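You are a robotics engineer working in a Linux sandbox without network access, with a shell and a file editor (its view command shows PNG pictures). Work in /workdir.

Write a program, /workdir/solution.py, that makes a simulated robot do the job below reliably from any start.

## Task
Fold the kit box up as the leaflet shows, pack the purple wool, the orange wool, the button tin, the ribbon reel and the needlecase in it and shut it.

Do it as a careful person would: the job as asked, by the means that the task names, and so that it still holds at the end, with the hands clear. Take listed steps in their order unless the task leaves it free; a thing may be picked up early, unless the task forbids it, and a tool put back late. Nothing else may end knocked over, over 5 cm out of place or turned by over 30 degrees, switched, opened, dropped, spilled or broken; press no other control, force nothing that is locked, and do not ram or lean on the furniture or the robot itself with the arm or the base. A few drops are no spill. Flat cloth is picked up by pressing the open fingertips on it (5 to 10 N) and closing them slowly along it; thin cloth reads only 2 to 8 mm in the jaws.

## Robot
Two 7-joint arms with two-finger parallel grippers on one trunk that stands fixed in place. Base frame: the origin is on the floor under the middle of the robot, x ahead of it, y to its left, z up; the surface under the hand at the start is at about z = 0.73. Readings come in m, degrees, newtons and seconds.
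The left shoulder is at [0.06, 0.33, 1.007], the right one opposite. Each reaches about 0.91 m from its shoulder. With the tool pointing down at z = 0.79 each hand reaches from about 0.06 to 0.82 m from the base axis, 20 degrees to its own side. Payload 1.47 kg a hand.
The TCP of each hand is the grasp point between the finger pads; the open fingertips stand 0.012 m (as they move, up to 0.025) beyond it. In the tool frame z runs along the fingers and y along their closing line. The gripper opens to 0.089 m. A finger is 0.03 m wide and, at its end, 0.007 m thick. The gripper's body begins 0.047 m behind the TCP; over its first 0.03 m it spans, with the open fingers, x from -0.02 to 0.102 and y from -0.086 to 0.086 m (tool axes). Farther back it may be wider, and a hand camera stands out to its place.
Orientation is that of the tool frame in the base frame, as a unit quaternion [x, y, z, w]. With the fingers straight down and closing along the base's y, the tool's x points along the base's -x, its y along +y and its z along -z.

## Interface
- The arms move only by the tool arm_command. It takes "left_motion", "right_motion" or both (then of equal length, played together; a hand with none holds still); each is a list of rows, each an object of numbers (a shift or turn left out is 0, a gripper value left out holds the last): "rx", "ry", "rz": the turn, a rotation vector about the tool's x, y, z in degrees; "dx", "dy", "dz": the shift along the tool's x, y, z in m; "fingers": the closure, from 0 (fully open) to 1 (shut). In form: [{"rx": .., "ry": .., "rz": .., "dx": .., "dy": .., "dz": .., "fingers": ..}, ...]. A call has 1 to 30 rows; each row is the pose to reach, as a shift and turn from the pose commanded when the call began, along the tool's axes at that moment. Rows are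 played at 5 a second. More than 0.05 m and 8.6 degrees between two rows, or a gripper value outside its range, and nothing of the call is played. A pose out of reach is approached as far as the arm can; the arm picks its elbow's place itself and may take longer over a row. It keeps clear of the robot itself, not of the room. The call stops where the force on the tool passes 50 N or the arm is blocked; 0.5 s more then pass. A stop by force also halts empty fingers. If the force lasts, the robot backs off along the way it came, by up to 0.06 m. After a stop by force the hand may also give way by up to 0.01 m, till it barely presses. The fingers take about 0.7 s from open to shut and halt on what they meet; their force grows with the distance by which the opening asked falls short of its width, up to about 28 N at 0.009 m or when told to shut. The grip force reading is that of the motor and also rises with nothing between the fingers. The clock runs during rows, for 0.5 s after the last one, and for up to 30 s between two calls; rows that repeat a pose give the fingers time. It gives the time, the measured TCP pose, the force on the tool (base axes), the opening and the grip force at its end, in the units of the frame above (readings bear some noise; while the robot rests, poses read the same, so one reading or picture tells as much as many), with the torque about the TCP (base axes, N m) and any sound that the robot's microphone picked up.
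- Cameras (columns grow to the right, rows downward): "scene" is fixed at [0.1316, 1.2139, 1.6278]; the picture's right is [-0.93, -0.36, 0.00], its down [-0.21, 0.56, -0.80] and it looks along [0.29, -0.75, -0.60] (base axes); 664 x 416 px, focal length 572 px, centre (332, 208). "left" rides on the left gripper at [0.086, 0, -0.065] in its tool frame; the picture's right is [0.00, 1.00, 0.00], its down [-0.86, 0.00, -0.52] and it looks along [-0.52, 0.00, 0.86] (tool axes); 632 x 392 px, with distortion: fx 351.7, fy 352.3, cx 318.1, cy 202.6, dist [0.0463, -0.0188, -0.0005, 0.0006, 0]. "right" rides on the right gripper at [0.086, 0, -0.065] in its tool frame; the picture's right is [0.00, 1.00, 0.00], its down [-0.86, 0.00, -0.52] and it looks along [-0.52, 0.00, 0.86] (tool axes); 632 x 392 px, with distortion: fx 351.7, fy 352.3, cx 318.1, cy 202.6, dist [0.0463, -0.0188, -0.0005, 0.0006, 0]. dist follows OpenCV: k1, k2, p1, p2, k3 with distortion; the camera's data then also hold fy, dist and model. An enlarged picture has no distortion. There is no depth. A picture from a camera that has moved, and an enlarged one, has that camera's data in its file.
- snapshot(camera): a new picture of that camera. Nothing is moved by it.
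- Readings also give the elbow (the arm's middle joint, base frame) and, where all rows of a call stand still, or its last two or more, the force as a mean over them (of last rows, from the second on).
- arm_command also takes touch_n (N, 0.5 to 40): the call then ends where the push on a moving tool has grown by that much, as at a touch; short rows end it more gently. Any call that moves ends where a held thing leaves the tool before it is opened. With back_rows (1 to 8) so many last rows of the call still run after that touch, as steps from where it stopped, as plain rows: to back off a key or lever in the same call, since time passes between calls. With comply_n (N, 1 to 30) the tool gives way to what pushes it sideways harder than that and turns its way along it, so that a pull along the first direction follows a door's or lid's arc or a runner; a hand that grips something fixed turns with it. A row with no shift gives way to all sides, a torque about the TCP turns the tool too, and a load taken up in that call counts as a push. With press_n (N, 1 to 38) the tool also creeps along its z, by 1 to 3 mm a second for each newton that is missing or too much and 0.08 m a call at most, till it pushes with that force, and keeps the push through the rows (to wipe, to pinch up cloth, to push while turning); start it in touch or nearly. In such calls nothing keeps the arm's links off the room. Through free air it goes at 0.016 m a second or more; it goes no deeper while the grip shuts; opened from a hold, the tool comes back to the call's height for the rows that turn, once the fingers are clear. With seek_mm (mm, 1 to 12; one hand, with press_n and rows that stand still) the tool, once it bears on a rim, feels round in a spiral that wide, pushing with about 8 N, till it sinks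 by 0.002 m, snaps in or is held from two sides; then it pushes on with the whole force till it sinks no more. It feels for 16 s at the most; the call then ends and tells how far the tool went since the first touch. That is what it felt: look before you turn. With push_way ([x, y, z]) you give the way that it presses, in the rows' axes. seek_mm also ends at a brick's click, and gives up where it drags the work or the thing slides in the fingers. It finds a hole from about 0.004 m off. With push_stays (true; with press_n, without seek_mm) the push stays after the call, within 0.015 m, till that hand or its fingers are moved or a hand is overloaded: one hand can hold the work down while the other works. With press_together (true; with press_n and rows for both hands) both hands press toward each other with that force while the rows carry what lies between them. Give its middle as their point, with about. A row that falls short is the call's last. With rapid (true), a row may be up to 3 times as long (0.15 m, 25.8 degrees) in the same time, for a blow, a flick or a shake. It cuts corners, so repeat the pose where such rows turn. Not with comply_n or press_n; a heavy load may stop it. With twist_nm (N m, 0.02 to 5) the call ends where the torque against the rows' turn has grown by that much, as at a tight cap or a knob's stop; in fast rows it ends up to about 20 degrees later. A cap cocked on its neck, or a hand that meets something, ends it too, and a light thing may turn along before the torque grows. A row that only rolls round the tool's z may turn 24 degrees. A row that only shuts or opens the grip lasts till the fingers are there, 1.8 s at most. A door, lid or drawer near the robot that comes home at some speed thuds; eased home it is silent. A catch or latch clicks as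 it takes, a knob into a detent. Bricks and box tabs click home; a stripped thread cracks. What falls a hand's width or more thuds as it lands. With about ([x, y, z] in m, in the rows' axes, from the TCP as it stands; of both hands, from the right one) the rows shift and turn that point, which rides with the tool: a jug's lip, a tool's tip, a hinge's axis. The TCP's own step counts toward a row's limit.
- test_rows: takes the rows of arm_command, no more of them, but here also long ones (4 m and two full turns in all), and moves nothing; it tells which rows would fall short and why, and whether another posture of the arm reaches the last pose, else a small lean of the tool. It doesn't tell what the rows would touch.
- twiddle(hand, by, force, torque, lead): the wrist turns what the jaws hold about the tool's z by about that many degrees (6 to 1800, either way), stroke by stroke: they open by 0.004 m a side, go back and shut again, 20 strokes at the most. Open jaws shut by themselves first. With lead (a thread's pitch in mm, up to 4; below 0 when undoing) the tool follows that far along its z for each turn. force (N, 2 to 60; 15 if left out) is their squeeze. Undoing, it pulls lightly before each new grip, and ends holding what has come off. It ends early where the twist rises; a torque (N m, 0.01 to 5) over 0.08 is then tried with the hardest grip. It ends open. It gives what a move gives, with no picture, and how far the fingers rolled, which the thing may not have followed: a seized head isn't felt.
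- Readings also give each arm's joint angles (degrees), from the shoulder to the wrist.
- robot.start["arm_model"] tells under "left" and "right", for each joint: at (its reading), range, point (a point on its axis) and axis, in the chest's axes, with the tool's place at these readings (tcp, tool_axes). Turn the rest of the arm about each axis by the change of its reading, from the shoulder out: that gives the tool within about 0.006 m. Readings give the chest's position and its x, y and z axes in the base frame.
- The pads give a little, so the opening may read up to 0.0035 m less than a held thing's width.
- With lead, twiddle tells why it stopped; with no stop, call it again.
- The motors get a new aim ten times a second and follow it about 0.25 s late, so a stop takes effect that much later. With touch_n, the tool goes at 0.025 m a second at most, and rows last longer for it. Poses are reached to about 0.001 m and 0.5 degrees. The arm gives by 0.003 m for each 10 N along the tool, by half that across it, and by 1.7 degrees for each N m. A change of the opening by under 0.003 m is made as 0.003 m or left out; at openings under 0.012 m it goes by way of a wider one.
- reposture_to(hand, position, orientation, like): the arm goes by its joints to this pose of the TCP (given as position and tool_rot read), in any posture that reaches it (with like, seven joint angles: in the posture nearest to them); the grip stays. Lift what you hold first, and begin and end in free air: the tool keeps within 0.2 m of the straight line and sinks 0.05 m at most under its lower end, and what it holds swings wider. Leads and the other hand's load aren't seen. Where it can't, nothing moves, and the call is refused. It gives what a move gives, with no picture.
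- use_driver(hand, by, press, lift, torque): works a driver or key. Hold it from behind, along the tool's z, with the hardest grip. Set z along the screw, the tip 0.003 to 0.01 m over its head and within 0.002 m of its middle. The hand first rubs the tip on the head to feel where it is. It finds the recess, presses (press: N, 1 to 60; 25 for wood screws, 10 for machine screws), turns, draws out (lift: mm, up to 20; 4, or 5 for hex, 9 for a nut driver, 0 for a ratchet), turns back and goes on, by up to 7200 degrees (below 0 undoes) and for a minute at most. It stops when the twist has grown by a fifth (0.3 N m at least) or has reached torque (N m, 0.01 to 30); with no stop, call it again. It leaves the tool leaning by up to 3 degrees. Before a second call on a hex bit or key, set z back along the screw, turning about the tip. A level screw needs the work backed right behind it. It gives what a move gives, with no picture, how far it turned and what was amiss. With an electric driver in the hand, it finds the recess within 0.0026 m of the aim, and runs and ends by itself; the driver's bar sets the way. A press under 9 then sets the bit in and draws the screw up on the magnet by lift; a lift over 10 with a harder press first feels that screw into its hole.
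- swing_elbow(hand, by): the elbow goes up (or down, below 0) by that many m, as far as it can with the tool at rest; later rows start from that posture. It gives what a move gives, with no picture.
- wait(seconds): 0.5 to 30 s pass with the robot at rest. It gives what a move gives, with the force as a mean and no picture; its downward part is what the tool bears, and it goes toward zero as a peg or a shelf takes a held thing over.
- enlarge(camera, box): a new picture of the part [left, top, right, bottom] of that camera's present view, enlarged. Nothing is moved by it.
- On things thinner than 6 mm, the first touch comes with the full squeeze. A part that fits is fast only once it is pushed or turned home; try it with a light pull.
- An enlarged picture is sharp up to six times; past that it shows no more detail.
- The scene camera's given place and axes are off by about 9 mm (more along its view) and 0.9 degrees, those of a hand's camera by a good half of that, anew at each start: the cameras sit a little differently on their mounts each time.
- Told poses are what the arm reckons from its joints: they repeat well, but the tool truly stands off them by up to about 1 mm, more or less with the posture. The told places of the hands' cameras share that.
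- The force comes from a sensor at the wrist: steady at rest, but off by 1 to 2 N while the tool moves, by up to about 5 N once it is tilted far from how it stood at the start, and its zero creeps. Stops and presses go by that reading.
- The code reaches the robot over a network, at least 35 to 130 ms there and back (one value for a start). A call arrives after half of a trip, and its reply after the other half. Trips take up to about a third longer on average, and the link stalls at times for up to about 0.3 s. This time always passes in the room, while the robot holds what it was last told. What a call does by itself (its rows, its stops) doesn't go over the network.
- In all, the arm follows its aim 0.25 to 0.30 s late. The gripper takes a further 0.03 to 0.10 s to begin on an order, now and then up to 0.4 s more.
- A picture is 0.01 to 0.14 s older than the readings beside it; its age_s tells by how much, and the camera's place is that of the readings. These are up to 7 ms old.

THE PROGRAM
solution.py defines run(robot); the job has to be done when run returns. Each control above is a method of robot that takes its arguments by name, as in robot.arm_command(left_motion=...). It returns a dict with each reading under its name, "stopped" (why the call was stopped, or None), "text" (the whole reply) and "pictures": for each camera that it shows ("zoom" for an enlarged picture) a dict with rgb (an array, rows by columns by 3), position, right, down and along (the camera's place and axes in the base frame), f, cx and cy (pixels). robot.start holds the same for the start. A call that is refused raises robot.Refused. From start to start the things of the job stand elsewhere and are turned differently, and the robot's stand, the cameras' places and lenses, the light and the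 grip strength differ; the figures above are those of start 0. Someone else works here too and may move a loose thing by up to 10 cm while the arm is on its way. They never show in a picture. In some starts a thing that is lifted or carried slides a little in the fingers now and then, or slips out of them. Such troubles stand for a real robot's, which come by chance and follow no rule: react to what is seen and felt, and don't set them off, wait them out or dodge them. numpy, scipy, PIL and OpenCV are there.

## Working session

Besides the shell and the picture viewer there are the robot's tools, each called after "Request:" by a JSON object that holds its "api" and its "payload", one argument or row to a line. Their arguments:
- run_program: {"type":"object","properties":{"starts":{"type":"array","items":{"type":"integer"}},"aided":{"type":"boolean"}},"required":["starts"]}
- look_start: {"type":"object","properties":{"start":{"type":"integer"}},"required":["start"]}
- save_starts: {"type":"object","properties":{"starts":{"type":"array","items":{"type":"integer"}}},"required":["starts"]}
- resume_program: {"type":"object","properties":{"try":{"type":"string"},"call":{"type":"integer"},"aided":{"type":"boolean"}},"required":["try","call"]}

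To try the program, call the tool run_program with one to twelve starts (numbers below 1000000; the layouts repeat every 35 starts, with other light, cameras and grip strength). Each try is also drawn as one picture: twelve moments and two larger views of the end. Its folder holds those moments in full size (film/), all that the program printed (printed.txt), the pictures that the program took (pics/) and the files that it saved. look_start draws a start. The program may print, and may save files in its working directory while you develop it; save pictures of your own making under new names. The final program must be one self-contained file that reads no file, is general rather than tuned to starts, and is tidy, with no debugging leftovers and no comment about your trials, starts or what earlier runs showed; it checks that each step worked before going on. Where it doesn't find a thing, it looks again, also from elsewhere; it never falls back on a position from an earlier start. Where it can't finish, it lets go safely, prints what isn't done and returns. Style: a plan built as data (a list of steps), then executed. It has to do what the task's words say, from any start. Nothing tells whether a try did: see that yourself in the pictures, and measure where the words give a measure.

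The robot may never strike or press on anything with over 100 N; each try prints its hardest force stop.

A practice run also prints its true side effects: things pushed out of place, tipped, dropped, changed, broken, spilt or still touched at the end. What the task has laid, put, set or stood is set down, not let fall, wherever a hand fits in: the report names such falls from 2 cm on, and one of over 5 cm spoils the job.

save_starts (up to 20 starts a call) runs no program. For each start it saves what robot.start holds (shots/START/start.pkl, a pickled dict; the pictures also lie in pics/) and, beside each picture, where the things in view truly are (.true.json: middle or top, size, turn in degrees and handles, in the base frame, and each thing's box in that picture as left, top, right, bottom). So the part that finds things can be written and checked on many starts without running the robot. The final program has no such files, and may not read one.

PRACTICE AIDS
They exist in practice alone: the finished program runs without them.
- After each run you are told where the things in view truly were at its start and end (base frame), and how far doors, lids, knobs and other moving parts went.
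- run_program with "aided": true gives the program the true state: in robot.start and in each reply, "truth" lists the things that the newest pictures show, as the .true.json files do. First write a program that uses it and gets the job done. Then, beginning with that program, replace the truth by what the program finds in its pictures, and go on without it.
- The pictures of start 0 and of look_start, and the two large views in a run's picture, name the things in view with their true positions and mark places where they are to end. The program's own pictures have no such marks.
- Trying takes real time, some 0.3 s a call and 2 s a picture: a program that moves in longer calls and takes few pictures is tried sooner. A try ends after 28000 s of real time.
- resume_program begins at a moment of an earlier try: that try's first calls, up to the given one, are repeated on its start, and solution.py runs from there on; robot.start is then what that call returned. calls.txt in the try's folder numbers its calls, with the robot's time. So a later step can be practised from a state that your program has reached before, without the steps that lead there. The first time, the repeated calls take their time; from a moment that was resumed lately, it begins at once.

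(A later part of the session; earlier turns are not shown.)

```bash
cd /workdir && cat src/5_fold.py
```

```text
# ---------------------------------------------------------------- folding

BACK_CREASE, FRONT_EDGE = (76.5, CARD / 2), (-79, 0)
SPRUNG = {'back': 52, 'lid': 50, 'flap': 45}


class Crease:
    """Poses in the plane square to a crease: so far out from it and so far up."""

    def __init__(self, box, name, width, camera, opening, berth=0):
        self.box, self.width, self.camera, self.opening, self.berth = box, width, camera, opening, berth
        self.root, self.outward = (vec(*pair, 0) for pair in PANELS[name][1:3])

    def pad(self, out, up, opening=None, lean=0.0, side=1, aside=0.0):
        """Puts the pad of the outer finger there, or with side -1 that of the inner one."""
        opening = opening or self.opening
        return pose(self.box, self.root + self.outward * out + (0, aside, up),
                    tool(self.camera, *self.outward[:2] * lean), opening, self.outward * side, (0, opening / 2))

    def behind(self, angle, lean=0.0):
        """The outer pad on the back of the panel as it stands at that angle.  Once the panel is past upright, the pad
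        moves along it by the berth that keeps this hand clear of the one that holds the box down."""
        out = 0.75 * self.width
        return self.pad(out * cos(angle) + 1.5 * sin(angle), 1.5 + out * sin(angle) - 1.5 * cos(angle), lean=lean,
                        aside=np.interp(angle, (90, 110), (0, self.berth)))


def catch_edge(arms, hand, crease, sink):
    """Slides a finger over the table till its pad presses on the edge of a flat panel.  Gives how far out and up
    of their reckoned places the edge and the table were felt, or None if the finger has slipped over the edge."""
    def pad(out, up):
        return crease.pad(crease.width + out, up, lean=3)

    outward = crease.box.rot.apply(crease.outward)
    if not arms.go(hand, pad(7, -5), step=3, touch=2):
        raise Trouble('the table is not where it should be')
    table = arms.aim[hand].position[2] - pad(7, 0).position[2]
    # The arm gives upward when it pulls toward its shoulder, and downward when it pushes away from it.
    level = table - 2.0 - 0.9 * cos(bearing(outward) - bearing(pad(0, 0).position - SHOULDER[hand]))
    arms.go(hand, pad(6, table - sink), pad(-1, table - sink), pad(-1, table - sink), pad(-1.5, level), step=4)
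    for _ in range(4):
        arms.press(hand, -outward, 11, 6)
        felt, force = (arms.measured(hand).position - pad(-3, level).position) @ outward, arms.force(hand)
        arms.aim[hand] = pad(felt - 5, level)
        if felt < -5:
            arms.go(hand, pad(felt, 7), pad(7, 7), step=10)
            return None
        if force @ outward > 8 and force[2] < 4:
            break
        level += 0.25 * max(force[2] - 2, 0)
        arms.go(hand, pad(felt - 5, level))
    return felt, level


def lift_edge(job, hand, crease, way):
    """Lifts the edge of a panel by the friction of a finger's pad, along a way of (out, up, lean).  If the edge is
    not felt on the table it may stand up already, and the finger takes the same way under it."""
    job.arms.travel(hand, crease.pad(crease.width + 7, 7, lean=3))
    catches = (catch_edge(job.arms, hand, crease, sink) for sink in (0.5, 1.2, 2.0))
    felt, level = next(filter(None, catches), (0, 3))
    job.arms.go(hand, *(crease.pad(out + felt, up + level, lean=lean) for out, up, lean in way), step=10)


def arc(crease):
    """The way of a stiff panel's edge, closing in a little to keep the finger pressing on it."""
    closing = 1.5 + 1.5 * crease.outward[0]
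    radii = {angle: crease.width - 5 - closing * min(angle / 20, 1) for angle in (2, 4.5, 8, 12, 16, *range(20, 66, 5))}
    return [(radius * cos(angle), radius * sin(angle), min(3 + angle, 10)) for angle, radius in radii.items()]


def bend_over(job, hand, crease, angle, lean=0.0, force=None):
    """Bends a lifted panel over so far that it springs back to where it belongs."""
    arms = job.arms
    arms.go(hand, *(crease.behind(a, lean) for a in np.linspace(90, angle, 9)), step=7, dwell=1)
    if force:
        arms.press(hand, crease.box.rot.apply(DOWN - 0.3 * crease.outward), force, 26)
    arms.go(hand, *(crease.behind(a, lean) for a in np.linspace(angle, 80, 6)[1:]),
            crease.pad(20, 45, lean=lean), crease.pad(20, 85, lean=lean), dwell=1)
    arms.sync(hand)


def raise_side(job, side):
    """The first lift sets the crease; the finger then leaves the panel's edge and takes it from underneath."""
    crease = Crease(job.box, ('side', side), 48.5, 90, 80, berth=28)
    round_the_edge = [(0, 42, 3), (22, 58, 3), (56, 34, 3), (56, 10, 3)]
    lift_edge(job, 'left', crease, arc(crease) + round_the_edge + arc(crease)[3:])
    bend_over(job, 'left', crease, 160, force=31)
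    job.folds.update({('side', side): 90, ('ear', side, 1): -37, ('ear', side, -1): -37})
    require(job, ('side', side), 75)


def turn_ear(job, side, end):
    """Sweeps an ear inward with the shut fingertips, well past square."""
    def tips(*places):
        return [pose(job.box, (side * u, end * (73.3 + beyond), height), tool(0, side * lean, 30 * end), 0,
                     (0, -end, 0), (0, 7)) for u, beyond, lean, height in places]

    arms, hand = job.arms, other(job.hold.hand)
    arms.travel(hand, *tips((165, 26, 8, 14)))
    arms.go(hand, *tips((135, 38, 8, 14), (100, 42, 8, 14), (77, 34, 8, 14)), step=14)
    arms.go(hand, *tips((58, 15, 2, 14), (53, -3, -3, 14), (53, -28, -8, 14), (62, -37, -8, 14)), step=12, dwell=16)
    arms.go(hand, *tips((50, -25, -8, 14), (50, -3, -3, 14), (50, 22, 0, 14), (50, 22, 0, 85)), step=20)
    job.folds['ear', side, end] = 86
    require(job, ('ear', side, end), 20)


def raise_front(job):
    """Scoops the front wall up by its far edge and pushes it against the ears; it springs back half way."""
    crease = Crease(job.box, 'front', 102, 0, 80)
    lift_edge(job, 'right', crease, [
        (97, 1.5, 8), (97, 3, 14), (97, 4.5, 21), (96.7, 7, 29), (96.5, 10, 37), (95, 18, 45), (90, 28, 45),
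        (80, 36, 45), (68, 44, 45), (55, 53, 45), (42, 63, 40), (30, 73, 30)])
    job.arms.go('right', crease.pad(16, 84, 50, 15), crease.pad(0, 90, 35, 12), step=8, dwell=4)
    job.arms.go('right', crease.pad(20, 92, 30, 12), crease.pad(60, 105, 30, 20), step=12)
    job.folds.update(front=36, top=16, inner=12)
    job.arms.rise('right', 170)
    require(job, 'front', 22)


def astride_front(job, *places):
    """Poses with a finger on either side of the front wall, each given as (v, height, opening)."""
    return [pose(job.box, (0, v, height), tool(0), opening) for v, height, opening in places]


def roll_inner_wall(job):
    """Rolls the inner wall down with one finger while the other backs the front wall, and squeezes the two together.
    The finger first presses close to the wall's top, so that the outer of the two creases there gives first."""
    arms, crease = job.arms, Crease(job.box, 'front', 102, 0, 45)

    def tip(out, up, lean=45, opening=None):
        return crease.pad(out, up, opening, lean, -1)

    def backed(out, up, lean):
        return tip(out, up, lean, (1.5 - out) / cos(lean))

    arms.travel('right', tip(85, 56), 170)
    arms.go('right', tip(42, 58), tip(15, 66), tip(-4, 66), step=12)
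    creased = job.folds['top'] > 40
    for target in [backed(-17, 58, 32)] if creased else [tip(-9, 61, 42), tip(-11, 56, 42), tip(-12.5, 51, 42)]:
        arms.go('right', target, step=2, dwell=1)
    for place in ((-17, 47, 32), (-23, 42, 24), (-25, 36, 16), (-22, 26.5, 8), (-16, 18, 3)):
        arms.go('right', backed(*place), step=4, turn=4, dwell=1)
    job.folds.update(front=52, top=55, inner=52)
    arms.go('right', *astride_front(job, (-64, 20, 30), (-63.5, 3, 31)), step=4, dwell=2)
    for target in astride_front(job, (-65, 3, 22), (-67, 4, 0), *((v, 8, 0) for v in (-70, -73, -75.5, -78, -80.5))):
        arms.go('right', target, step=3, dwell=3)
        if arms.opening('right') < 11:
            return
    raise Trouble('the inner wall has not come up to the front wall')


def seat_tabs(job, *loosening):
    """Lets the squeezed walls go while bearing down, so that the tabs drop into their slots, and presses them home."""
    arms = job.arms
    for target in astride_front(job, *loosening, (-73, 3, 0), (-73, 3, 13)):
        arms.go('right', target, step=3, dwell=3)
    arms.go('right', *astride_front(job, (-73, 3, 30), (-73, 65, 30), (-73, 62, 0)), dwell=2)
    arms.go('right', *astride_front(job, (-73, 56, 0)), step=3)
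    arms.press('right', DOWN, 24, 12)
    arms.sync('right')
    arms.go('right', *astride_front(job, (-73, 65, 0), (-73, 65, 30)), dwell=2)


def lock_front(job):
    """Tabs that rest beside their slots are loosened by lifting the squeezed walls a little and letting them go."""
    arms = job.arms
    roll_inner_wall(job)
    seat_tabs(job)
    for lift in (8, 9, 11):
        if arms.clicks >= 2 or arms.go('right', *astride_front(job, (-73, 5, 30)), step=5, touch=4):
            break
        seat_tabs(job, (-73, 5, 0), (-73, lift, 0), (-73, lift, 13), (-73, lift, 0))
    arms.rise('right', 130)
    if arms.clicks < 2:
        raise Trouble('the tabs have not clicked home')
    job.folds.update({name: 90 for name in ('front', 'top', 'inner', ('side', 1), ('side', -1), ('ear', 1, -1),
                                            ('ear', -1, -1))})


def tipped(box, start, pivot, angle):
    """A pose turned about a line along u through the pivot (v, z), so that what lies behind the pivot rises."""
    turn, centre = Rotation.from_rotvec(box.rot.apply((angle, 0, 0)), degrees=True), box.out((0, *pivot))
    return Pose(centre + turn.apply(start.position - centre), turn * start.rot, start.opening)


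def raise_back(job):
    """The right hand tilts the tray so that the left one can take the lid by its end and stand the back wall up."""
    arms, box, level, begin = job.arms, job.box, job.arms.aim['right'], job.folds.get('back', 0)
    tilts = np.linspace(max(35 - begin, 0), 0, 8)

    def on_lid(angle, tilt=0, opening=0, v=250):
        flat = pose(box, (0, v, CARD / 2), tool(0, 0, 90), opening)
        return tipped(box, tipped(box, flat, BACK_CREASE, angle), FRONT_EDGE, tilt)

    arms.travel('left', on_lid(begin - 3, tilts[0], 70, 345), 230)
    arms.go('right', *(tipped(box, level, FRONT_EDGE, tilt) for tilt in tilts[::-1]), dwell=2)
    arms.go('left', on_lid(begin - 3, tilts[0], 70), dwell=1)
    arms.go('left', on_lid(begin - 3, tilts[0]), dwell=2)
    if not 1 < arms.opening('left') < 6:
        arms.go('left', on_lid(begin, tilts[0], 70), on_lid(begin, tilts[0], 70, 345))
        arms.go('right', *(tipped(box, level, FRONT_EDGE, tilt) for tilt in tilts), dwell=1)
        raise Trouble('the lid is not in the grip')
    arms.move(left=[on_lid(35 - tilt, tilt) for tilt in tilts],
              right=[tipped(box, level, FRONT_EDGE, tilt) for tilt in tilts], dwell=1)
    arms.go('left', *map(on_lid, range(40, 96, 5)), dwell=2)
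    arms.go('left', *map(on_lid, range(90, 34, -5)), *[on_lid(35, 0, 70)] * 3, on_lid(35, 0, 70, 345), dwell=1)
    job.folds['back'] = 35
    require(job, 'back', 15)


def lay_lid_back(job):
    """Presses the sprung lid down on the table, where its wings and flap can be creased."""
    def on_lid(angle):
        return pose(job.box, (0, 76.5 + 150 * cos(angle) - CARD * sin(angle), CARD + 150 * sin(angle)),
                    tool(90, 0, 25), 0, DOWN, (15, 6))

    job.arms.travel('left', on_lid(50), 200)
    job.arms.go('left', *map(on_lid, range(45, -1, -5)), dwell=20)
    job.arms.go('left', *map(on_lid, range(5, 41, 5)))
    job.folds['back'] = 10
    require(job, 'back', -10, 25)


def fold_wing(job, side):
    crease = Crease(job.box, ('wing', side), 41, 90, 80, berth=12)
    lift_edge(job, 'left', crease, arc(crease))
    bend_over(job, 'left', crease, 184)
    job.folds['wing', side] = 90
    require(job, ('wing', side), 78)


def fold_flap(job):
    crease = Crease(job.box, 'flap', 40.3, 0, 80)
    lift_edge(job, 'left', crease, arc(crease))
    bend_over(job, 'left', Crease(job.box, 'flap', 40.3, 0, 30), 118, lean=15)
    job.folds['flap'] = 54
    require(job, 'flap', 30)


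def stand_lid_up(job):
    """Takes the lid by a wing and stands it up again; it springs back half way."""
    def on_wing(angle, opening, back=0):
        rot = tool(-90, 0, 50 - angle)
        point = vec(92, 76.5 + 125 * cos(angle) - 20 * sin(angle), 1.5 + 125 * sin(angle) + 20 * cos(angle))
        return pose(job.box, point - rot.apply(UP * back), rot, opening)

    arms = job.arms
    arms.travel('left', on_wing(0, 36, 150))
    arms.go('left', on_wing(0, 36))
    arms.go('left', on_wing(0, 0), dwell=1)
    if not 1 < arms.opening('left') < 6:
        raise Trouble('the wing is not in the grip')
    arms.go('left', *(on_wing(angle, 0) for angle in (*range(6, 91, 6), 94)), dwell=14)
    arms.go('left', *(on_wing(angle, 0) for angle in range(86, 49, -6)), dwell=1)
    arms.go('left', on_wing(50, 30), on_wing(50, 30), on_wing(50, 30, 120), dwell=1)
    job.folds['back'] = 39
    require(job, 'back', 22)


def shut(job):
    """The left hand pushes the lid over and holds it while the right one tucks its flap in behind the front wall."""
    arms = job.arms
    look_at_box(job)
    box = job.box

    def behind_lid(back, lid, out, lean, opening=0):
        angle = back + lid
        point = (0, 76.5 + 49.1 * cos(back) + out * cos(angle) + 1.5 * sin(angle),
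                 1.5 + 49.1 * sin(back) + out * sin(angle) - 1.5 * cos(angle))
        touching = 7 if angle + lean < 180 else 0 if opening else -7
        return pose(box, point, tool(0, 0, lean), opening, (0, -1, 0), (0, opening / 2 + touching))

    def astride(ajar, opening=80, back=0):
        lean = ajar + np.degrees(np.arcsin((11.7 * cos(ajar) - 2 * sin(ajar)) / opening))
        point = (0, 78.5 + back, 40.4 - min(back / 3, 10))
        return pose(box, point, tool(0, 0, lean), opening, (0, 1, 0), (0, opening / 2))

    def in_front(v, height, lean):
        return pose(box, (0, v, height), tool(-90, 0, -lean), 0, (0, 1, 0), (15, 7))

    def on_flap(ajar, flap, deeper, lean):
        angle = flap - ajar
        return in_front(76.5 - 143.1 * cos(ajar) - 26 * cos(angle) - 1.5 * sin(angle) + deeper,
                        50.6 + 143.1 * sin(ajar) - 26 * sin(angle) + 1.5 * cos(angle), lean)

    if job.folds.get('lid', 0) > 20:
        way = [astride(37, 86, back) for back in (170, 110, 80, 50, 25, 0)]
    else:
        way = [pose(box, (0, v, height), tool(0, 0, 50)) for v, height in ((320, 70), (300, 45))]
        way += [behind_lid(back, 0, 120, 50) for back in range(20, 91, 10)]
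        way += [behind_lid(90, *at) for at in ((10, 100, 50), (22, 85, 48), (35, 80, 45), (48, 80, 36))]
    arms.travel('left', way[0], 230)
    pin(job, 'right', pose(box, (0, -77.5, 52), tool(-90, 0, -20), 0, (0, 1, 0), (9, 0)), 18)
    arms.go('left', *way[1:], step=20, dwell=1)
    if not way[-1].opening:
        arms.go('left', *(behind_lid(90, *at) for at in ((48, 80, 32, 30), (52, 80, 30, 60), (58, 80, 27, 86))),
                dwell=1)
    arms.go('left', astride(30, 86), astride(30), step=6, turn=3, dwell=1)
    job.folds.update(SPRUNG)
    unpin(job, 'right')
    arms.go('right', raised(arms.aim['right'], 3), in_front(-112, 62, 20), in_front(-112, 125, 12),
            on_flap(30, 35, 0, 8))
    arms.move(left=[astride(24)], right=[on_flap(24, 45, 0, 8)], step=6, dwell=1)
    arms.go('right', *(on_flap(24, *at) for at in ((60, 0, 8), (75, 1, 6), (90, 3, 4), (105, 5, 2), (114, 7, 1))),
            step=3, dwell=1)
    arms.move(left=[astride(ajar) for ajar in (20, 16, 12)],
              right=[on_flap(ajar, 90 + ajar, 7, 1) for ajar in (20, 16, 12)], step=2, dwell=1)
    arms.go('right', in_front(-80, 60, 1), in_front(-110, 90, 10), step=8)
    arms.go('left', astride(6), astride(-1), step=4, turn=1.5, dwell=10)
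    arms.go('left', astride(4), astride(10, 88), step=4, turn=2, dwell=1)
    arms.rise('left', 130)
    arms.travel('left', PARKED['left'])
    if not is_shut(job):
        job.folds.update(SPRUNG)
        raise Trouble('the lid has not stayed shut')


def is_shut(job):
    """Whether the lid lies level in a new picture and hides all that is packed."""
    job.folds.update(back=90, lid=90, flap=90)
    with suppress(Trouble):
        shot = look_at_box(job)
        showing = sum(packed(job, name, shot) for name in THINGS)
        return showing < 2 and likeliest_fold(shot, job.box, job.folds, 'lid') >= 80
    return False


def park(job):
    for hand in HANDS:
        job.arms.travel(hand, PARKED[hand])


# ---------------------------------------------------------------- the plan

Step = namedtuple('Step', 'what hold action arguments', defaults=[()])
SIDES = (('right', 1), ('left', -1))
PLAN = [
    Step('find the flat box', None, find_blank),
    Step('measure the blank where it lies', None, calibrate, [FIRST_VIEWS]),
    Step('make room for folding', None, make_room),
    Step('lay the blank square', None, square_blank),
    Step('measure the blank at the work place', None, calibrate, [FULL_VIEWS]),
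    *(Step(f'raise the {name} side', BASE_BY_RIGHT, raise_side, [side]) for name, side in SIDES),
    *(Step(f'turn in the {name} front ear', BASE_BY_LEFT, turn_ear, [side, -1]) for name, side in SIDES),
    Step('raise the front wall', BASE_BY_LEFT, raise_front),
    Step('roll the front wall over and lock it', BASE_BY_LEFT, lock_front),
    *(Step(f'turn in the {name} back ear', FRONT_WALL, turn_ear, [side, 1]) for name, side in SIDES),
    Step('raise the back wall', FRONT_WALL, raise_back),
    Step('lay the lid back', FRONT_WALL, lay_lid_back),
    *(Step(f'fold the {name} wing', LID, fold_wing, [side]) for name, side in SIDES),
    Step('fold the flap', LID, fold_flap),
    Step('stand the lid up again', TRAY, stand_lid_up),
    *(Step(f'pack the {name}', None, pack, [name]) for name in THINGS),
    Step('see that all is packed', None, check_contents),
    Step('shut the lid', None, shut),
    Step('take the hands clear', None, park),
]
ATTEMPTS = 7


def let_go(job):
    """Sets down what is carried and brings both hands up clear of the box, the steadying one last."""
    arms = job.arms
    if job.carried:
        with suppress(Trouble):
            put_back(job)
        job.carried = None
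    for hand in HANDS if job.hold and job.hold.hand == 'right' else HANDS[::-1]:
        with suppress(Trouble):
            if job.hold and hand == job.hold.hand:
                take_hold(job, None)
            arms.sync(hand)
            arms.fingers(hand, min(max(arms.aim[hand].opening, arms.opening(hand) + 10), WIDEST))
            arms.rise(hand, 200)


def carry_out(job, step):
    for _ in range(ATTEMPTS):
        try:
            take_hold(job, step.hold)
            step.action(job, *step.arguments)
            return True
        except Trouble as trouble:
            print(f'{step.what}: {trouble}')
            let_go(job)
    return False


def run(robot):
    job = Job(robot)
    for number, step in enumerate(PLAN):
        if not carry_out(job, step):
            print('Not done:', '; '.join(step.what for step in PLAN[number:]))
            return
    print('The box is folded, packed and shut.')
```

```bash
cd /workdir && cat src/3_arms.py src/4_job.py
```

```text
# ---------------------------------------------------------------- moving

Pose = namedtuple('Pose', 'position rot opening')
ROOM = Frame(0, 0, 0)
DOWN = -UP
WIDEST = 88.5
EASY_STRETCH = 630


def tool(camera, lean_u=0.0, lean_v=0.0):
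    """The tool pointing down, with its camera on the side of that bearing and its top leaning toward +u and +v."""
    return Rotation.from_rotvec([-lean_v, lean_u, 0], degrees=True) * spin(camera) * Rotation.from_quat([1, 0, 0, 0])


def reaching(camera, lean):
    """The tool pointing down and out along the camera's bearing."""
    return tool(camera, -lean * cos(camera), -lean * sin(camera))


def pose(frame, point, rot, opening=0.0, way=UP, out=(0, 0)):
    """Brings the fingertips to a point: their middle, or the place that lies by out (tool x, y) toward way."""
    offset = np.sign(np.round(rot.inv().apply(vec(*way))[:2], 3)) * out
    beyond = np.sqrt(55 ** 2 - (opening / 2 - 9) ** 2) - 30
    return Pose(frame.out(point - rot.apply([*offset, beyond])), frame.rot * rot, opening)


def view(frame, spot, rot, distance, opening=WIDEST):
    """Puts the hand's camera that far from a spot, with the spot a little above the middle of its picture."""
    eye = distance * vec(-sin(25), 0, cos(25)) + (86, 0, -65)
    return Pose(frame.out(vec(*spot, 0) - rot.apply(eye)), frame.rot * rot, opening)


def raised(start, height):
    return start._replace(position=start.position + UP * height)


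def turn_between(first, second):
    return np.degrees((first.inv() * second).magnitude())


def stretch(hand, target):
    """How far the arm has to reach out to its wrist."""
    along = target.rot.apply(UP)
    wrist = target.position - 247 * along - SHOULDER[hand]
    return np.hypot(np.linalg.norm(np.cross(wrist, along)) - 76, wrist @ along)


def aloft(hand, start, height):
    """The pose raised to at least that height over the table, and drawn in if the arm would be stretched there."""
    target = raised(start, max(0.0, TABLE + height - start.position[2]))
    inward = (SHOULDER[hand] - target.position) * (1, 1, 0)
    inward *= 1.2 * max(0.0, stretch(hand, target) - EASY_STRETCH) / np.linalg.norm(inward)
    return target._replace(position=target.position + inward)


class Arms:
    """Moves the hands through poses given in the room, and keeps the newest readings."""

    def __init__(self, robot):
        self.robot, self.reply, self.aim, self.clicks = robot, robot.start, {}, 0
        self.mounts = {hand: np.zeros(6) for hand in HANDS}
        for hand in HANDS:
            self.aim[hand] = self.measured(hand)._replace(opening=min(self.opening(hand), WIDEST))

    def call(self, control, **arguments):
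        try:
            return getattr(self.robot, control)(**arguments)
        except self.robot.Refused as refusal:
            raise Trouble(f'the robot refused: {refusal}') from refusal

    def measured(self, hand):
        return Pose(vec(*self.reply[hand + '_position']) * 1000, Rotation.from_quat(self.reply[hand + '_tool_rot']),
                    self.opening(hand))

    def opening(self, hand):
        return self.reply[hand + '_opening'] * 1000

    def force(self, hand):
        return vec(*self.reply.get(hand + '_mean force', self.reply[hand + '_contact_force']))

    def sync(self, hand):
        """Takes the measured pose for the commanded one, as it is in free air and after a stop."""
        self.aim[hand] = self.measured(hand)._replace(opening=self.aim[hand].opening)

    def look(self, hand):
        return Shot(self.call('snapshot', camera=hand)['pictures'][hand], self.mounts[hand])

    def row(self, hand, target):
        start = self.aim[hand]
        shift = start.rot.inv().apply(target.position - start.position) / 1000
        turn = (start.rot.inv() * target.rot).as_rotvec(degrees=True)
        closure = max(0.0, 1 - (target.opening + 0.4) / 88.9) if target.opening > 0 else 1.0
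        return dict(zip(('dx', 'dy', 'dz', 'rx', 'ry', 'rz', 'fingers'), map(float, (*shift, *turn, closure))))

    def play(self, paths, **options):
        """Plays one pose a row.  Gives whether the move ended at a touch."""
        done, total = 0, min(map(len, paths.values()))
        while done < total:
            self.reply = self.call('arm_command', **options, **{
                hand + '_motion': [self.row(hand, target) for target in path[done:done + 30]]
                for hand, path in paths.items()})
            stopped = self.reply['stopped']
            self.clicks += ''.join(re.findall('heard.*', self.reply['text'])).count('click')
            played = re.search(r'row (\d+)', stopped or '')
            done = min(done + (int(played.group(1)) if played else 30), total)
            for hand, path in paths.items():
                self.aim[hand] = path[done - 1]
                if stopped or 'out of reach' in self.reply['text']:
                    self.sync(hand)
            if 'out of reach' in self.reply['text']:
                raise Trouble('a pose is out of reach')
            if stopped and 'left the tool' in stopped:
                self.move(**{hand: [path[done - 1]] for hand, path in paths.items()})
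            elif stopped and 'touch_n' in options:
                return True
            elif stopped:
                raise Trouble(stopped)
        return False

    def move(self, step=30.0, turn=8.0, dwell=0, touch=None, **routes):
        """Takes the named hands through their lists of poses together, in rows of at most step and turn."""
        paths = {hand: [self.aim[hand]] for hand in routes}
        for targets in zip(*routes.values()):
            legs = [(paths[hand], paths[hand][-1], target) for hand, target in zip(routes, targets)]
            count = max(int(np.ceil(need - 1e-6)) for _, a, b in legs for need in (
                1, np.linalg.norm(b.position - a.position) / step, turn_between(a.rot, b.rot) / turn,
                abs(b.opening - a.opening) / 30))
            for path, a, b in legs:
                path += [Pose(a.position + (b.position - a.position) * share,
                              a.rot * Rotation.from_rotvec((a.rot.inv() * b.rot).as_rotvec() * share),
                              a.opening + (b.opening - a.opening) * share)
                         for share in np.linspace(0, 1, count + 1)[1:]]
        return self.play({hand: path[1:] + path[-1:] * dwell for hand, path in paths.items()},
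                         **({'touch_n': touch} if touch else {}))

    def go(self, hand, *route, **manner):
        return self.move(**manner, **{hand: route})

    def fingers(self, hand, opening, dwell=2):
        self.go(hand, self.aim[hand]._replace(opening=opening), dwell=dwell)

    def press(self, hand, way, force, rows, **options):
        """Creeps along a way in the room till the hand pushes with that force.  The aim does not follow the creep."""
        push_way = self.aim[hand].rot.inv().apply(way / np.linalg.norm(way))
        self.play({hand: [self.aim[hand]] * rows}, press_n=force, push_way=push_way.tolist(), **options)

    def rise(self, hand, height):
        """Goes up till the TCP is at least that far over the table."""
        if self.aim[hand].position[2] < TABLE + height - 1:
            self.go(hand, aloft(hand, self.aim[hand], height), step=45, dwell=1)
            self.sync(hand)

    def swing(self, hand, target, height):
        """Goes high over a pose by the joints, ending with the elbow up.  Where no way is found, it only rises."""
        heading = bearing(target.position - SHOULDER[hand]) * (1 if hand == 'right' else -1)
        self.rise(hand, height)
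        for end in (aloft(hand, target, height), aloft(hand, target, height + 80)):
            with suppress(Trouble):
                self.reply = self.call('reposture_to', hand=hand, position=(end.position / 1000).tolist(),
                                       orientation=end.rot.as_quat().tolist(), like=[heading, 20, 0, 85, 0, 60, 0])
                break
        self.sync(hand)

    def travel(self, hand, target, height=130.0):
        """Goes to a pose by way of free air, at least that far over the table."""
        if turn_between(self.aim[hand].rot, target.rot) > 50:
            self.swing(hand, target, max(height, 230.0))
        self.rise(hand, height)
        self.go(hand, raised(target, max(0.0, TABLE + height - target.position[2])), target, step=45)


# ---------------------------------------------------------------- keeping track

WORK = Frame(480, 168, -4)
PARKED = {'left': pose(ROOM, (380, 420, 260), tool(0), WIDEST), 'right': pose(ROOM, (420, -200, 260), tool(0), WIDEST)}

# The hand that steadies the box: where it presses and how hard (None: it grips), and how the other one looks on.
Hold = namedtuple('Hold', 'hand spot rot force watch')
BASE_BY_RIGHT = Hold('right', (0, -53), tool(-90, 0, -30), 35, ((0, 30), 90))
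BASE_BY_LEFT = Hold('left', (0, 50), tool(90, 0, 25), 30, ((0, -50), -90))
FRONT_WALL = Hold('right', (0, -73), tool(0), None, ((0, 90), 90))
LID = Hold('right', (0, 154), tool(-90, 0, -30), 35, ((0, 200), 90))
TRAY = Hold('right', (-35, -15), tool(-90, 0, -30), 25, ((0, 125), 90))
FROM_THE_FRONT = ((0, 10), -90)


class Job:
    """The arms, and what is known of the box and the things."""

    def __init__(self, robot):
        self.arms, self.box, self.hold, self.carried = Arms(robot), None, None, None
        self.folds, self.things = {}, {}


def other(hand):
    return 'left' if hand == 'right' else 'right'


def free_hand(job):
    """The hand that can look at the box, with the spot to look at and its camera's bearing."""
    return (other(job.hold.hand), *job.hold.watch) if job.hold else ('right', *FROM_THE_FRONT)


def clearance(job):
    """A height at which a hand passes over the box."""
    return 130 if job.folds.get('back', 0) < 10 else 230


def recognise(job, shot):
    """Takes the box's place from a picture, seeking it also round about.  Gives whether it was seen."""
    guesses = (job.box, search(shot, job.box, job.folds, 140, range(-45, 46, 3)))
    fits = [fit([shot], guess, job.folds, dict.fromkeys(job.folds, 4.0)) for guess in guesses]
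    box, folds, agreeing, visible = max(fits, key=lambda result: 3 * result[2] - result[3])
    if agreeing < max(250, 0.3 * visible):
        return False
    job.box, job.folds = box, folds
    return True


def look_at_box(job):
    """Measures the box's place, from one side after another till a picture agrees.  Gives that picture."""
    hand, spot, camera = free_hand(job)
    for swing, distance in ((0, 330), (-50 if camera > 0 else 50, 380), (0, 450)):
        job.arms.travel(hand, view(job.box, spot, tool(camera + swing), distance), clearance(job))
        shot = job.arms.look(hand)
        if recognise(job, shot):
            return shot
    raise Trouble('the box is not to be seen')


def require(job, crease, least, most=180):
    """Checks in a new picture that a crease has stayed bent by an angle within these bounds."""
    shot = look_at_box(job)
    angle = likeliest_fold(shot, job.box, job.folds, crease)
    if not least <= angle <= most:
        job.folds[crease] = angle
        raise Trouble(f'the crease stands at {angle:.0f} degrees')


def pin(job, hand, contact, force):
    """Sets the shut fingertips down on the box and leaves them pressing."""
    job.arms.travel(hand, raised(contact, 7))
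    job.arms.go(hand, raised(contact, -2), step=2, dwell=1)
    job.arms.press(hand, DOWN, force, 9, push_stays=True, comply_n=1)
    job.arms.sync(hand)
    if job.arms.force(hand)[2] < force / 2:
        raise Trouble('the box is not held down')


def unpin(job, hand):
    job.arms.sync(hand)
    job.arms.press(hand, DOWN, 1, 6, comply_n=1)
    job.arms.sync(hand)


def take_hold(job, hold):
    """Steadies the box in the given way, or leaves it free."""
    arms = job.arms
    if job.hold is hold:
        return
    if job.hold:
        hand, force, job.hold = job.hold.hand, job.hold.force, None
        if force:
            unpin(job, hand)
        else:
            arms.fingers(hand, 30)
        arms.rise(hand, 130)
    if hold:
        spot, camera = hold.watch
        arms.travel(other(hold.hand), view(job.box, spot, tool(camera), 330), clearance(job))
        if hold.force:
            pin(job, hold.hand, pose(job.box, (*hold.spot, CARD), hold.rot, 0, DOWN, (15, 6)), hold.force)
        else:
            arms.travel(hold.hand, pose(job.box, (*hold.spot, 22), hold.rot, 30))
            arms.go(hold.hand, pose(job.box, (*hold.spot, 22), hold.rot), dwell=2)
        job.hold, expected = hold, job.box
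        if not hold.force and not 7 < arms.opening(hold.hand) < 13:
            raise Trouble('the front wall is not in the grip')
        look_at_box(job)
        if not job.box.near(expected, 15, 6):
            raise Trouble('the box has moved')


# ---------------------------------------------------------------- the things

TABLE_VIEWS = [view(ROOM, spot, reaching(camera, 25), distance) for spot, camera, distance in (
    ((630, -80), 80, 500), ((740, -200), 45, 480), ((770, -120), 0, 480), ((560, -120), 0, 520),
    ((520, 120), 45, 480), ((400, -100), 45, 480))]
SLOTS = {'purple wool': (-46, -26), 'orange wool': (9, -26), 'button tin': (21, 38), 'ribbon reel': (-42, 37),
         'needlecase': (56, -18.5)}
Grasp = namedtuple('Grasp', 'camera lean width')


def survey(job, names):
    """Finds the named things, from one view after another.  Gives the pictures."""
    shots, missing = [], set(names)
    for target in TABLE_VIEWS:
        job.arms.travel('right', target, clearance(job))
        shots.append(job.arms.look('right'))
        for name in list(missing):
            place = find_thing(shots[-1], name, (620, -30), 400)
            if place:
                job.things[name] = place
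                missing.remove(name)
        if not missing:
            return shots
    raise Trouble(f'not found: {", ".join(missing)}')


def grip_pose(place, grasp):
    """The fingers round a thing, their lowest corner just over the table.  The grasp goes by the thing's heading."""
    beyond = 0.22 * grasp.lean
    return pose(place, (beyond * cos(grasp.camera), beyond * sin(grasp.camera), 4 + 15 * sin(grasp.lean)),
                reaching(grasp.camera, grasp.lean), grasp.width)


def off_wall(job, points):
    """How far outside the tray's walls the points lie."""
    u, v, _ = job.box.into(points).T
    return np.maximum(abs(u) - 97, abs(v) - 76)


def crowded(job, name, grasp):
    """Whether an open finger would come down on another thing or on a wall of the box."""
    spread = min(grasp.width + 28, WIDEST) / 2 + 5
    fingers = job.things[name].out(spin(grasp.camera).apply(
        [(x, y, 0) for x in (-15, 0, 15) for y in (-spread, spread)]))
    neighbours = np.vstack([footprint(each, place) for each, place in job.things.items() if each != name])
    return np.linalg.norm(fingers[:, None] - neighbours, axis=2).min() < 9 or (abs(off_wall(job, fingers)) < 12).any()


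def choose_grasp(job, name):
    """The plainest grasp that is in reach and has room: upright and across the thing, if that can be."""
    place, (length, width) = job.things[name], THINGS[name][:2]
    outward = bearing(place.origin - SHOULDER['right']) - place.yaw
    if length == width:
        ways = [(abs(askew) / 10, outward + askew, width) for askew in range(-75, 91, 15)]
    else:
        ways = [(abs(askew), askew, width) for askew in range(-30, 31, 10)] + [(length - 25, 90, length)]
    options = []
    for cost, camera, span in ways:
        for lean in (0, 15, 25, 35, 45, 55):
            usual = outward if lean else -10 - place.yaw
            grasp = Grasp(usual + wrap(camera - usual, 180), lean, span)
            strain = max(0.0, stretch('right', raised(grip_pose(place, grasp), 30)) - EASY_STRETCH + 8)
            options.append((cost + lean + 8 * strain + 100 * crowded(job, name, grasp), grasp))
    return min(options)[1]


def approach(job, name):
    """Brings the right hand close before a thing, measures where it lies now and gives the grasp for it."""
    for _ in range(4):
        before, grasp = job.things[name], choose_grasp(job, name)
        target = grip_pose(before, grasp)
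        job.arms.travel('right', Pose(target.position - target.rot.apply(UP * 110), target.rot, WIDEST), 100)
        place = find_thing(job.arms.look('right'), name, before.origin, 150)
        if not place:
            survey(job, [name])
            continue
        job.things[name] = Frame(*place.origin[:2], before.yaw + wrap(place.yaw - before.yaw, 180))
        if job.things[name].near(before, 25, 15):
            return grasp
    raise Trouble(f'the {name} is not to be seen')


def check_grip(job):
    name, grasp = job.carried
    if not grasp.width - 6 < job.arms.opening('right') < grasp.width + 9:
        raise Trouble(f'the {name} is not in the grip')


def lower_fingers(arms, target):
    """A stretched arm can be stopped with nothing in its way, so the fingers go on for as long as they gain ground."""
    short = np.inf
    while short > 4:
        with suppress(Trouble):
            arms.go('right', target, step=5, touch=4)
        before, short = short, np.linalg.norm(arms.aim['right'].position - target.position)
        if short > max(4, before - 3):
            raise Trouble('the fingers cannot get down to the table')


def pick_up(job, name, grasp):
    arms, opened = job.arms, grip_pose(job.things[name], grasp)._replace(opening=min(grasp.width + 28, WIDEST))
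    arms.go('right', raised(opened, 55), step=45)
    lower_fingers(arms, opened)
    arms.fingers('right', grasp.width - 10)
    job.carried = name, grasp
    check_grip(job)
    carry(job, raised(opened, 26), step=9)


def carry(job, *route, step=25):
    for target in route:
        job.arms.go('right', target._replace(opening=job.arms.aim['right'].opening), step=step)
        check_grip(job)


def set_down(job, target, spread):
    """Lowers the held thing till it bears, and lets go."""
    arms = job.arms
    touched = arms.go('right', raised(target, -6)._replace(opening=arms.aim['right'].opening), step=4, touch=3)
    if not touched or arms.aim['right'].position[2] > target.position[2] + 22:
        raise Trouble(f'the {job.carried[0]} found no rest')
    arms.fingers('right', min(arms.opening('right') + spread, WIDEST))
    job.carried = None
    arms.rise('right', 130)


def put_back(job):
    """Returns a thing that is still in the fingers to where it was taken from."""
    arms, (name, grasp) = job.arms, job.carried
    target = grip_pose(job.things[name], grasp)._replace(opening=arms.aim['right'].opening)
    arms.sync('right')
    if arms.opening('right') > target.opening + 3:
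        if np.linalg.norm((arms.aim['right'].position - target.position)[:2]) > 5:
            arms.travel('right', raised(target, 26), 90)
        set_down(job, target, 20)


def in_the_way(job, points, margin=0):
    """For each point, whether a thing that lay there would be met by the box or by the hands at work on it."""
    def within(frame, half, front):
        u, v, _ = frame.into(points).T
        return (np.abs(u) < half + margin) & (front - margin < v) & (v < 360 + margin)

    if job.folds:
        zones = [(job.box, 180, -170)]
    else:
        zones = [(WORK, 235, -170), (WORK, 150, -250)]
        zones += [(frame, *zone) for frame in slide(job.box, WORK) for zone in ((195, -190), (150, -230))]
    return np.any([within(*zone) for zone in zones], 0)


def put_aside(job, name, shots):
    """Moves a thing to the nearest spot that the pictures show bare and that is out of the way and in easy reach."""
    grasp = approach(job, name)
    place, spots = job.things[name], grid((480, -120), 240, 10, 0).reshape(-1, 3)
    distance = np.linalg.norm((spots - SHOULDER['right'])[:, :2], axis=1)
    free = np.any([bare_table(shot, spots, 42) for shot in shots], 0) & ~in_the_way(job, spots, 10)
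    free &= (300 + 4 * grasp.lean < distance) & (distance < 680)
    for neighbour in set(job.things) - {name}:
        free &= np.linalg.norm(spots - job.things[neighbour].origin, axis=1) > 85
    if not free.any():
        raise Trouble(f'there is no room to put the {name} aside')
    spot = min(spots[free], key=lambda spot: np.linalg.norm(spot - place.origin))
    swing = bearing(spot - SHOULDER['right']) - bearing(place.origin - SHOULDER['right'])
    goal = Frame(*spot[:2], place.yaw + swing)
    pick_up(job, name, grasp)
    target = grip_pose(goal, grasp)
    if job.folds and off_wall(job, np.linspace(place.origin, goal.origin)).min() < 30:
        carry(job, raised(job.arms.aim['right'], 40), raised(target, 66))
    carry(job, raised(target, 26))
    set_down(job, target, 20)
    job.things[name] = Frame(*spot[:2], goal.yaw if THINGS[name][0] > THINGS[name][1] else 0)


def make_room(job):
    job.arms.travel('left', PARKED['left'])
    for _ in range(len(THINGS) + 2):
        shots = survey(job, THINGS)
        obstacles = [name for name, place in job.things.items() if in_the_way(job, place.origin[None])[0]]
        if not obstacles:
            return
        put_aside(job, min(obstacles, key=lambda name: job.things[name].origin[1]), shots)
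    raise Trouble('things still lie in the way')


def packed(job, name, shot):
    """Whether a picture shows a thing in the box, clear of the strips that the lid's wings and flap will need."""
    place = find_thing(shot, name, job.box.origin, 150, CARD)
    if not place:
        return False
    job.things[name] = place
    u, v, _ = job.box.into(footprint(name, place)).T
    return abs(u).max() < 88 and -64 < v.min() and v.max() < 74


def pack(job, name):
    def over_box(spot, height):
        return pose(job.box, (*spot, 4 + height), tool(-90), grasp.width)

    job.arms.travel('left', PARKED['left'], clearance(job))
    if packed(job, name, look_at_box(job)):
        return
    grasp = approach(job, name)
    if packed(job, name, job.arms.look('right')):
        return
    if grasp.lean or grasp.width != THINGS[name][1]:
        put_aside(job, name, survey(job, [name]))
        grasp = approach(job, name)
    pick_up(job, name, grasp)
    u, v, _ = job.box.into(job.things[name].origin)
    if v > -135:
        carry(job, raised(job.arms.aim['right'], 40), over_box(np.clip((u, v), -150, 150), 66))
    else:
        carry(job, over_box((SLOTS[name][0], -135), 26), over_box((SLOTS[name][0], -135), 64))
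    carry(job, over_box(SLOTS[name], 64))
    set_down(job, over_box(SLOTS[name], CARD), 6)
    job.things[name] = Frame(*job.box.out((*SLOTS[name], 0))[:2], job.box.yaw + 90)
    if not packed(job, name, look_at_box(job)):
        raise Trouble(f'the {name} does not lie well in the box')


def check_contents(job):
    shot = look_at_box(job)
    for name in [name for name in THINGS if not packed(job, name, shot)]:
        pack(job, name)


# ---------------------------------------------------------------- the flat blank

# Each notch: its tip, and the outward normals of its two edges.
NOTCHES = {'right': ((-93.3, -133.2), ((0, -1), (-1, 0))), 'left': ((99.6, 129.2), ((0, 1), (0.743, -0.669)))}
# Each view: the v of the spot looked at, the camera's bearing and the lean.
FIRST_VIEWS = {'left': ((150, 0, 25), (-20, 0, 25), (64, -90, 15), (64, 90, 0))}
FULL_VIEWS = {'right': ((-50, -94, 0), (-100, 0, 25), (20, 80, 30)),
              'left': ((64, -90, 20), (190, 0, 25), (-60, 0, 25), (30, 86, 0))}


def find_blank(job):
    job.arms.travel('right', PARKED['right'])
    first = job.box.out((0, 64, 0))[:2] if job.box else (540, 240)
    for spot, camera in ((first, 0), ((600, 280), -60), ((450, 150), 0), ((560, 380), 0)):
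        job.arms.travel('left', view(ROOM, spot, reaching(camera, 25), 480))
        shot = job.arms.look('left')
        guess = search(shot, Frame(*spot, 0), {}, 240, range(-180, 180, 4))
        box, _, agreeing, _ = fit([shot], guess, {})
        if agreeing > 600:
            job.box = box
            return
    raise Trouble('the flat box is not to be seen')


def slide(start, goal):
    """The places by which the blank slides to the goal, turning about its middle."""
    middle, turn = vec(0, 64, 0), wrap(goal.yaw - start.yaw)
    shift = goal.out(middle) - start.out(middle)
    for share in np.linspace(0, 1, int(max(np.linalg.norm(shift) / 10, abs(turn) / 3)) + 2):
        yaw = start.yaw + turn * share
        yield Frame(*(start.out(middle) + shift * min(1.0, 1.5 * share) - spin(yaw).apply(middle))[:2], yaw)


def peg(frame, notch, rot, lean, slack):
    """The leaning, shut fingertips on the table in a notch of the blank, that far from both its edges."""
    apex, normals = notch
    along, across = (frame.rot.inv().apply(rot.apply(axis))[:2] for axis in ((1, 0, 0), (0, 1, 0)))
    corners = np.array([along / cos(lean) * run + across * side for side in (-7, 7)
                        for run in (CARD * cos(lean) / sin(lean), -CARD * sin(lean) / cos(lean))])
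    point = np.linalg.solve(normals, normals @ apex + slack - (corners @ normals.T).min(0))
    return pose(ROOM, frame.out((*point, 0)) - ROOM.origin, rot, 0, DOWN, (15, 0))


def cage(hand, frames, notch):
    """The poses by which a fingertip enters a notch and goes with it, pressing lightly and leaning as suits the arm."""
    def way(first, last, lean):
        rots = [reaching(camera, lean) for camera in np.linspace(first, last, len(frames))]
        return [peg(frames[0], notch, rots[0], lean, 8)] + [
            peg(frame, notch, rot, lean, -1.5) for frame, rot in zip(frames, rots)]

    def strain(way):
        stretches = [stretch(hand, target) for target in way]
        return max(0.0, max(stretches) - EASY_STRETCH + 15) + max(0.0, 330 - min(stretches))

    outward = bearing(frames[0].out((*notch[0], 0)) - SHOULDER[hand])
    choices = [(outward, outward, 35), (outward, outward, 48)] if hand == 'right' else [
        (-90, -90, 35), (-60, -75, 35), (-115, -90, 35), (-30, -60, 35), (-140, -90, 35), (0, -45, 35)]
    return min((way(*choice) for choice in choices), key=strain)


def slide_blank(job):
    """Slides the blank to the work place between two fingertips, set into opposite notches of its edge."""
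    arms, frames, side, ways = job.arms, list(slide(job.box, WORK)), 1 if wrap(job.box.yaw) > -20 else -1, {}
    for hand, notch in NOTCHES.items():
        way = cage(hand, frames, [np.multiply(part, (side, 1)) for part in notch])
        arms.travel(hand, raised(way[0], 9), 100)
        arms.go(hand, raised(way[0], -6), step=3, touch=2)
        level = min(arms.aim[hand].position[2] - way[0].position[2], 1.0)
        ways[hand] = [raised(target, level - 1.5) for target in way]
    arms.move(step=8, dwell=1, **ways)
    arms.move(step=20, **{hand: [raised(way[-1], 8), raised(way[-1], 60)] for hand, way in ways.items()})
    job.box = WORK


def square_blank(job):
    for _ in range(4):
        find_blank(job)
        if job.box.near(WORK, 12, 3):
            return
        slide_blank(job)
    raise Trouble('the blank does not lie square')


def calibrate(job, views):
    """Measures the blank from several sides, and with it how the hands' cameras sit on their mounts."""
    shots = []
    for hand in views:
        job.arms.travel(other(hand), PARKED[other(hand)])
        for v, camera, lean in views[hand]:
            job.arms.travel(hand, view(ROOM, job.box.out((0, v, 0))[:2], reaching(camera, lean), 330))
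            shots.append(job.arms.look(hand))
    job.box, _, agreeing, visible = fit(shots, job.box, {}, mounts=[job.arms.mounts[hand] for hand in views])
    if agreeing < 0.6 * visible:
        find_blank(job)
        raise Trouble('the pictures of the blank disagree')
```

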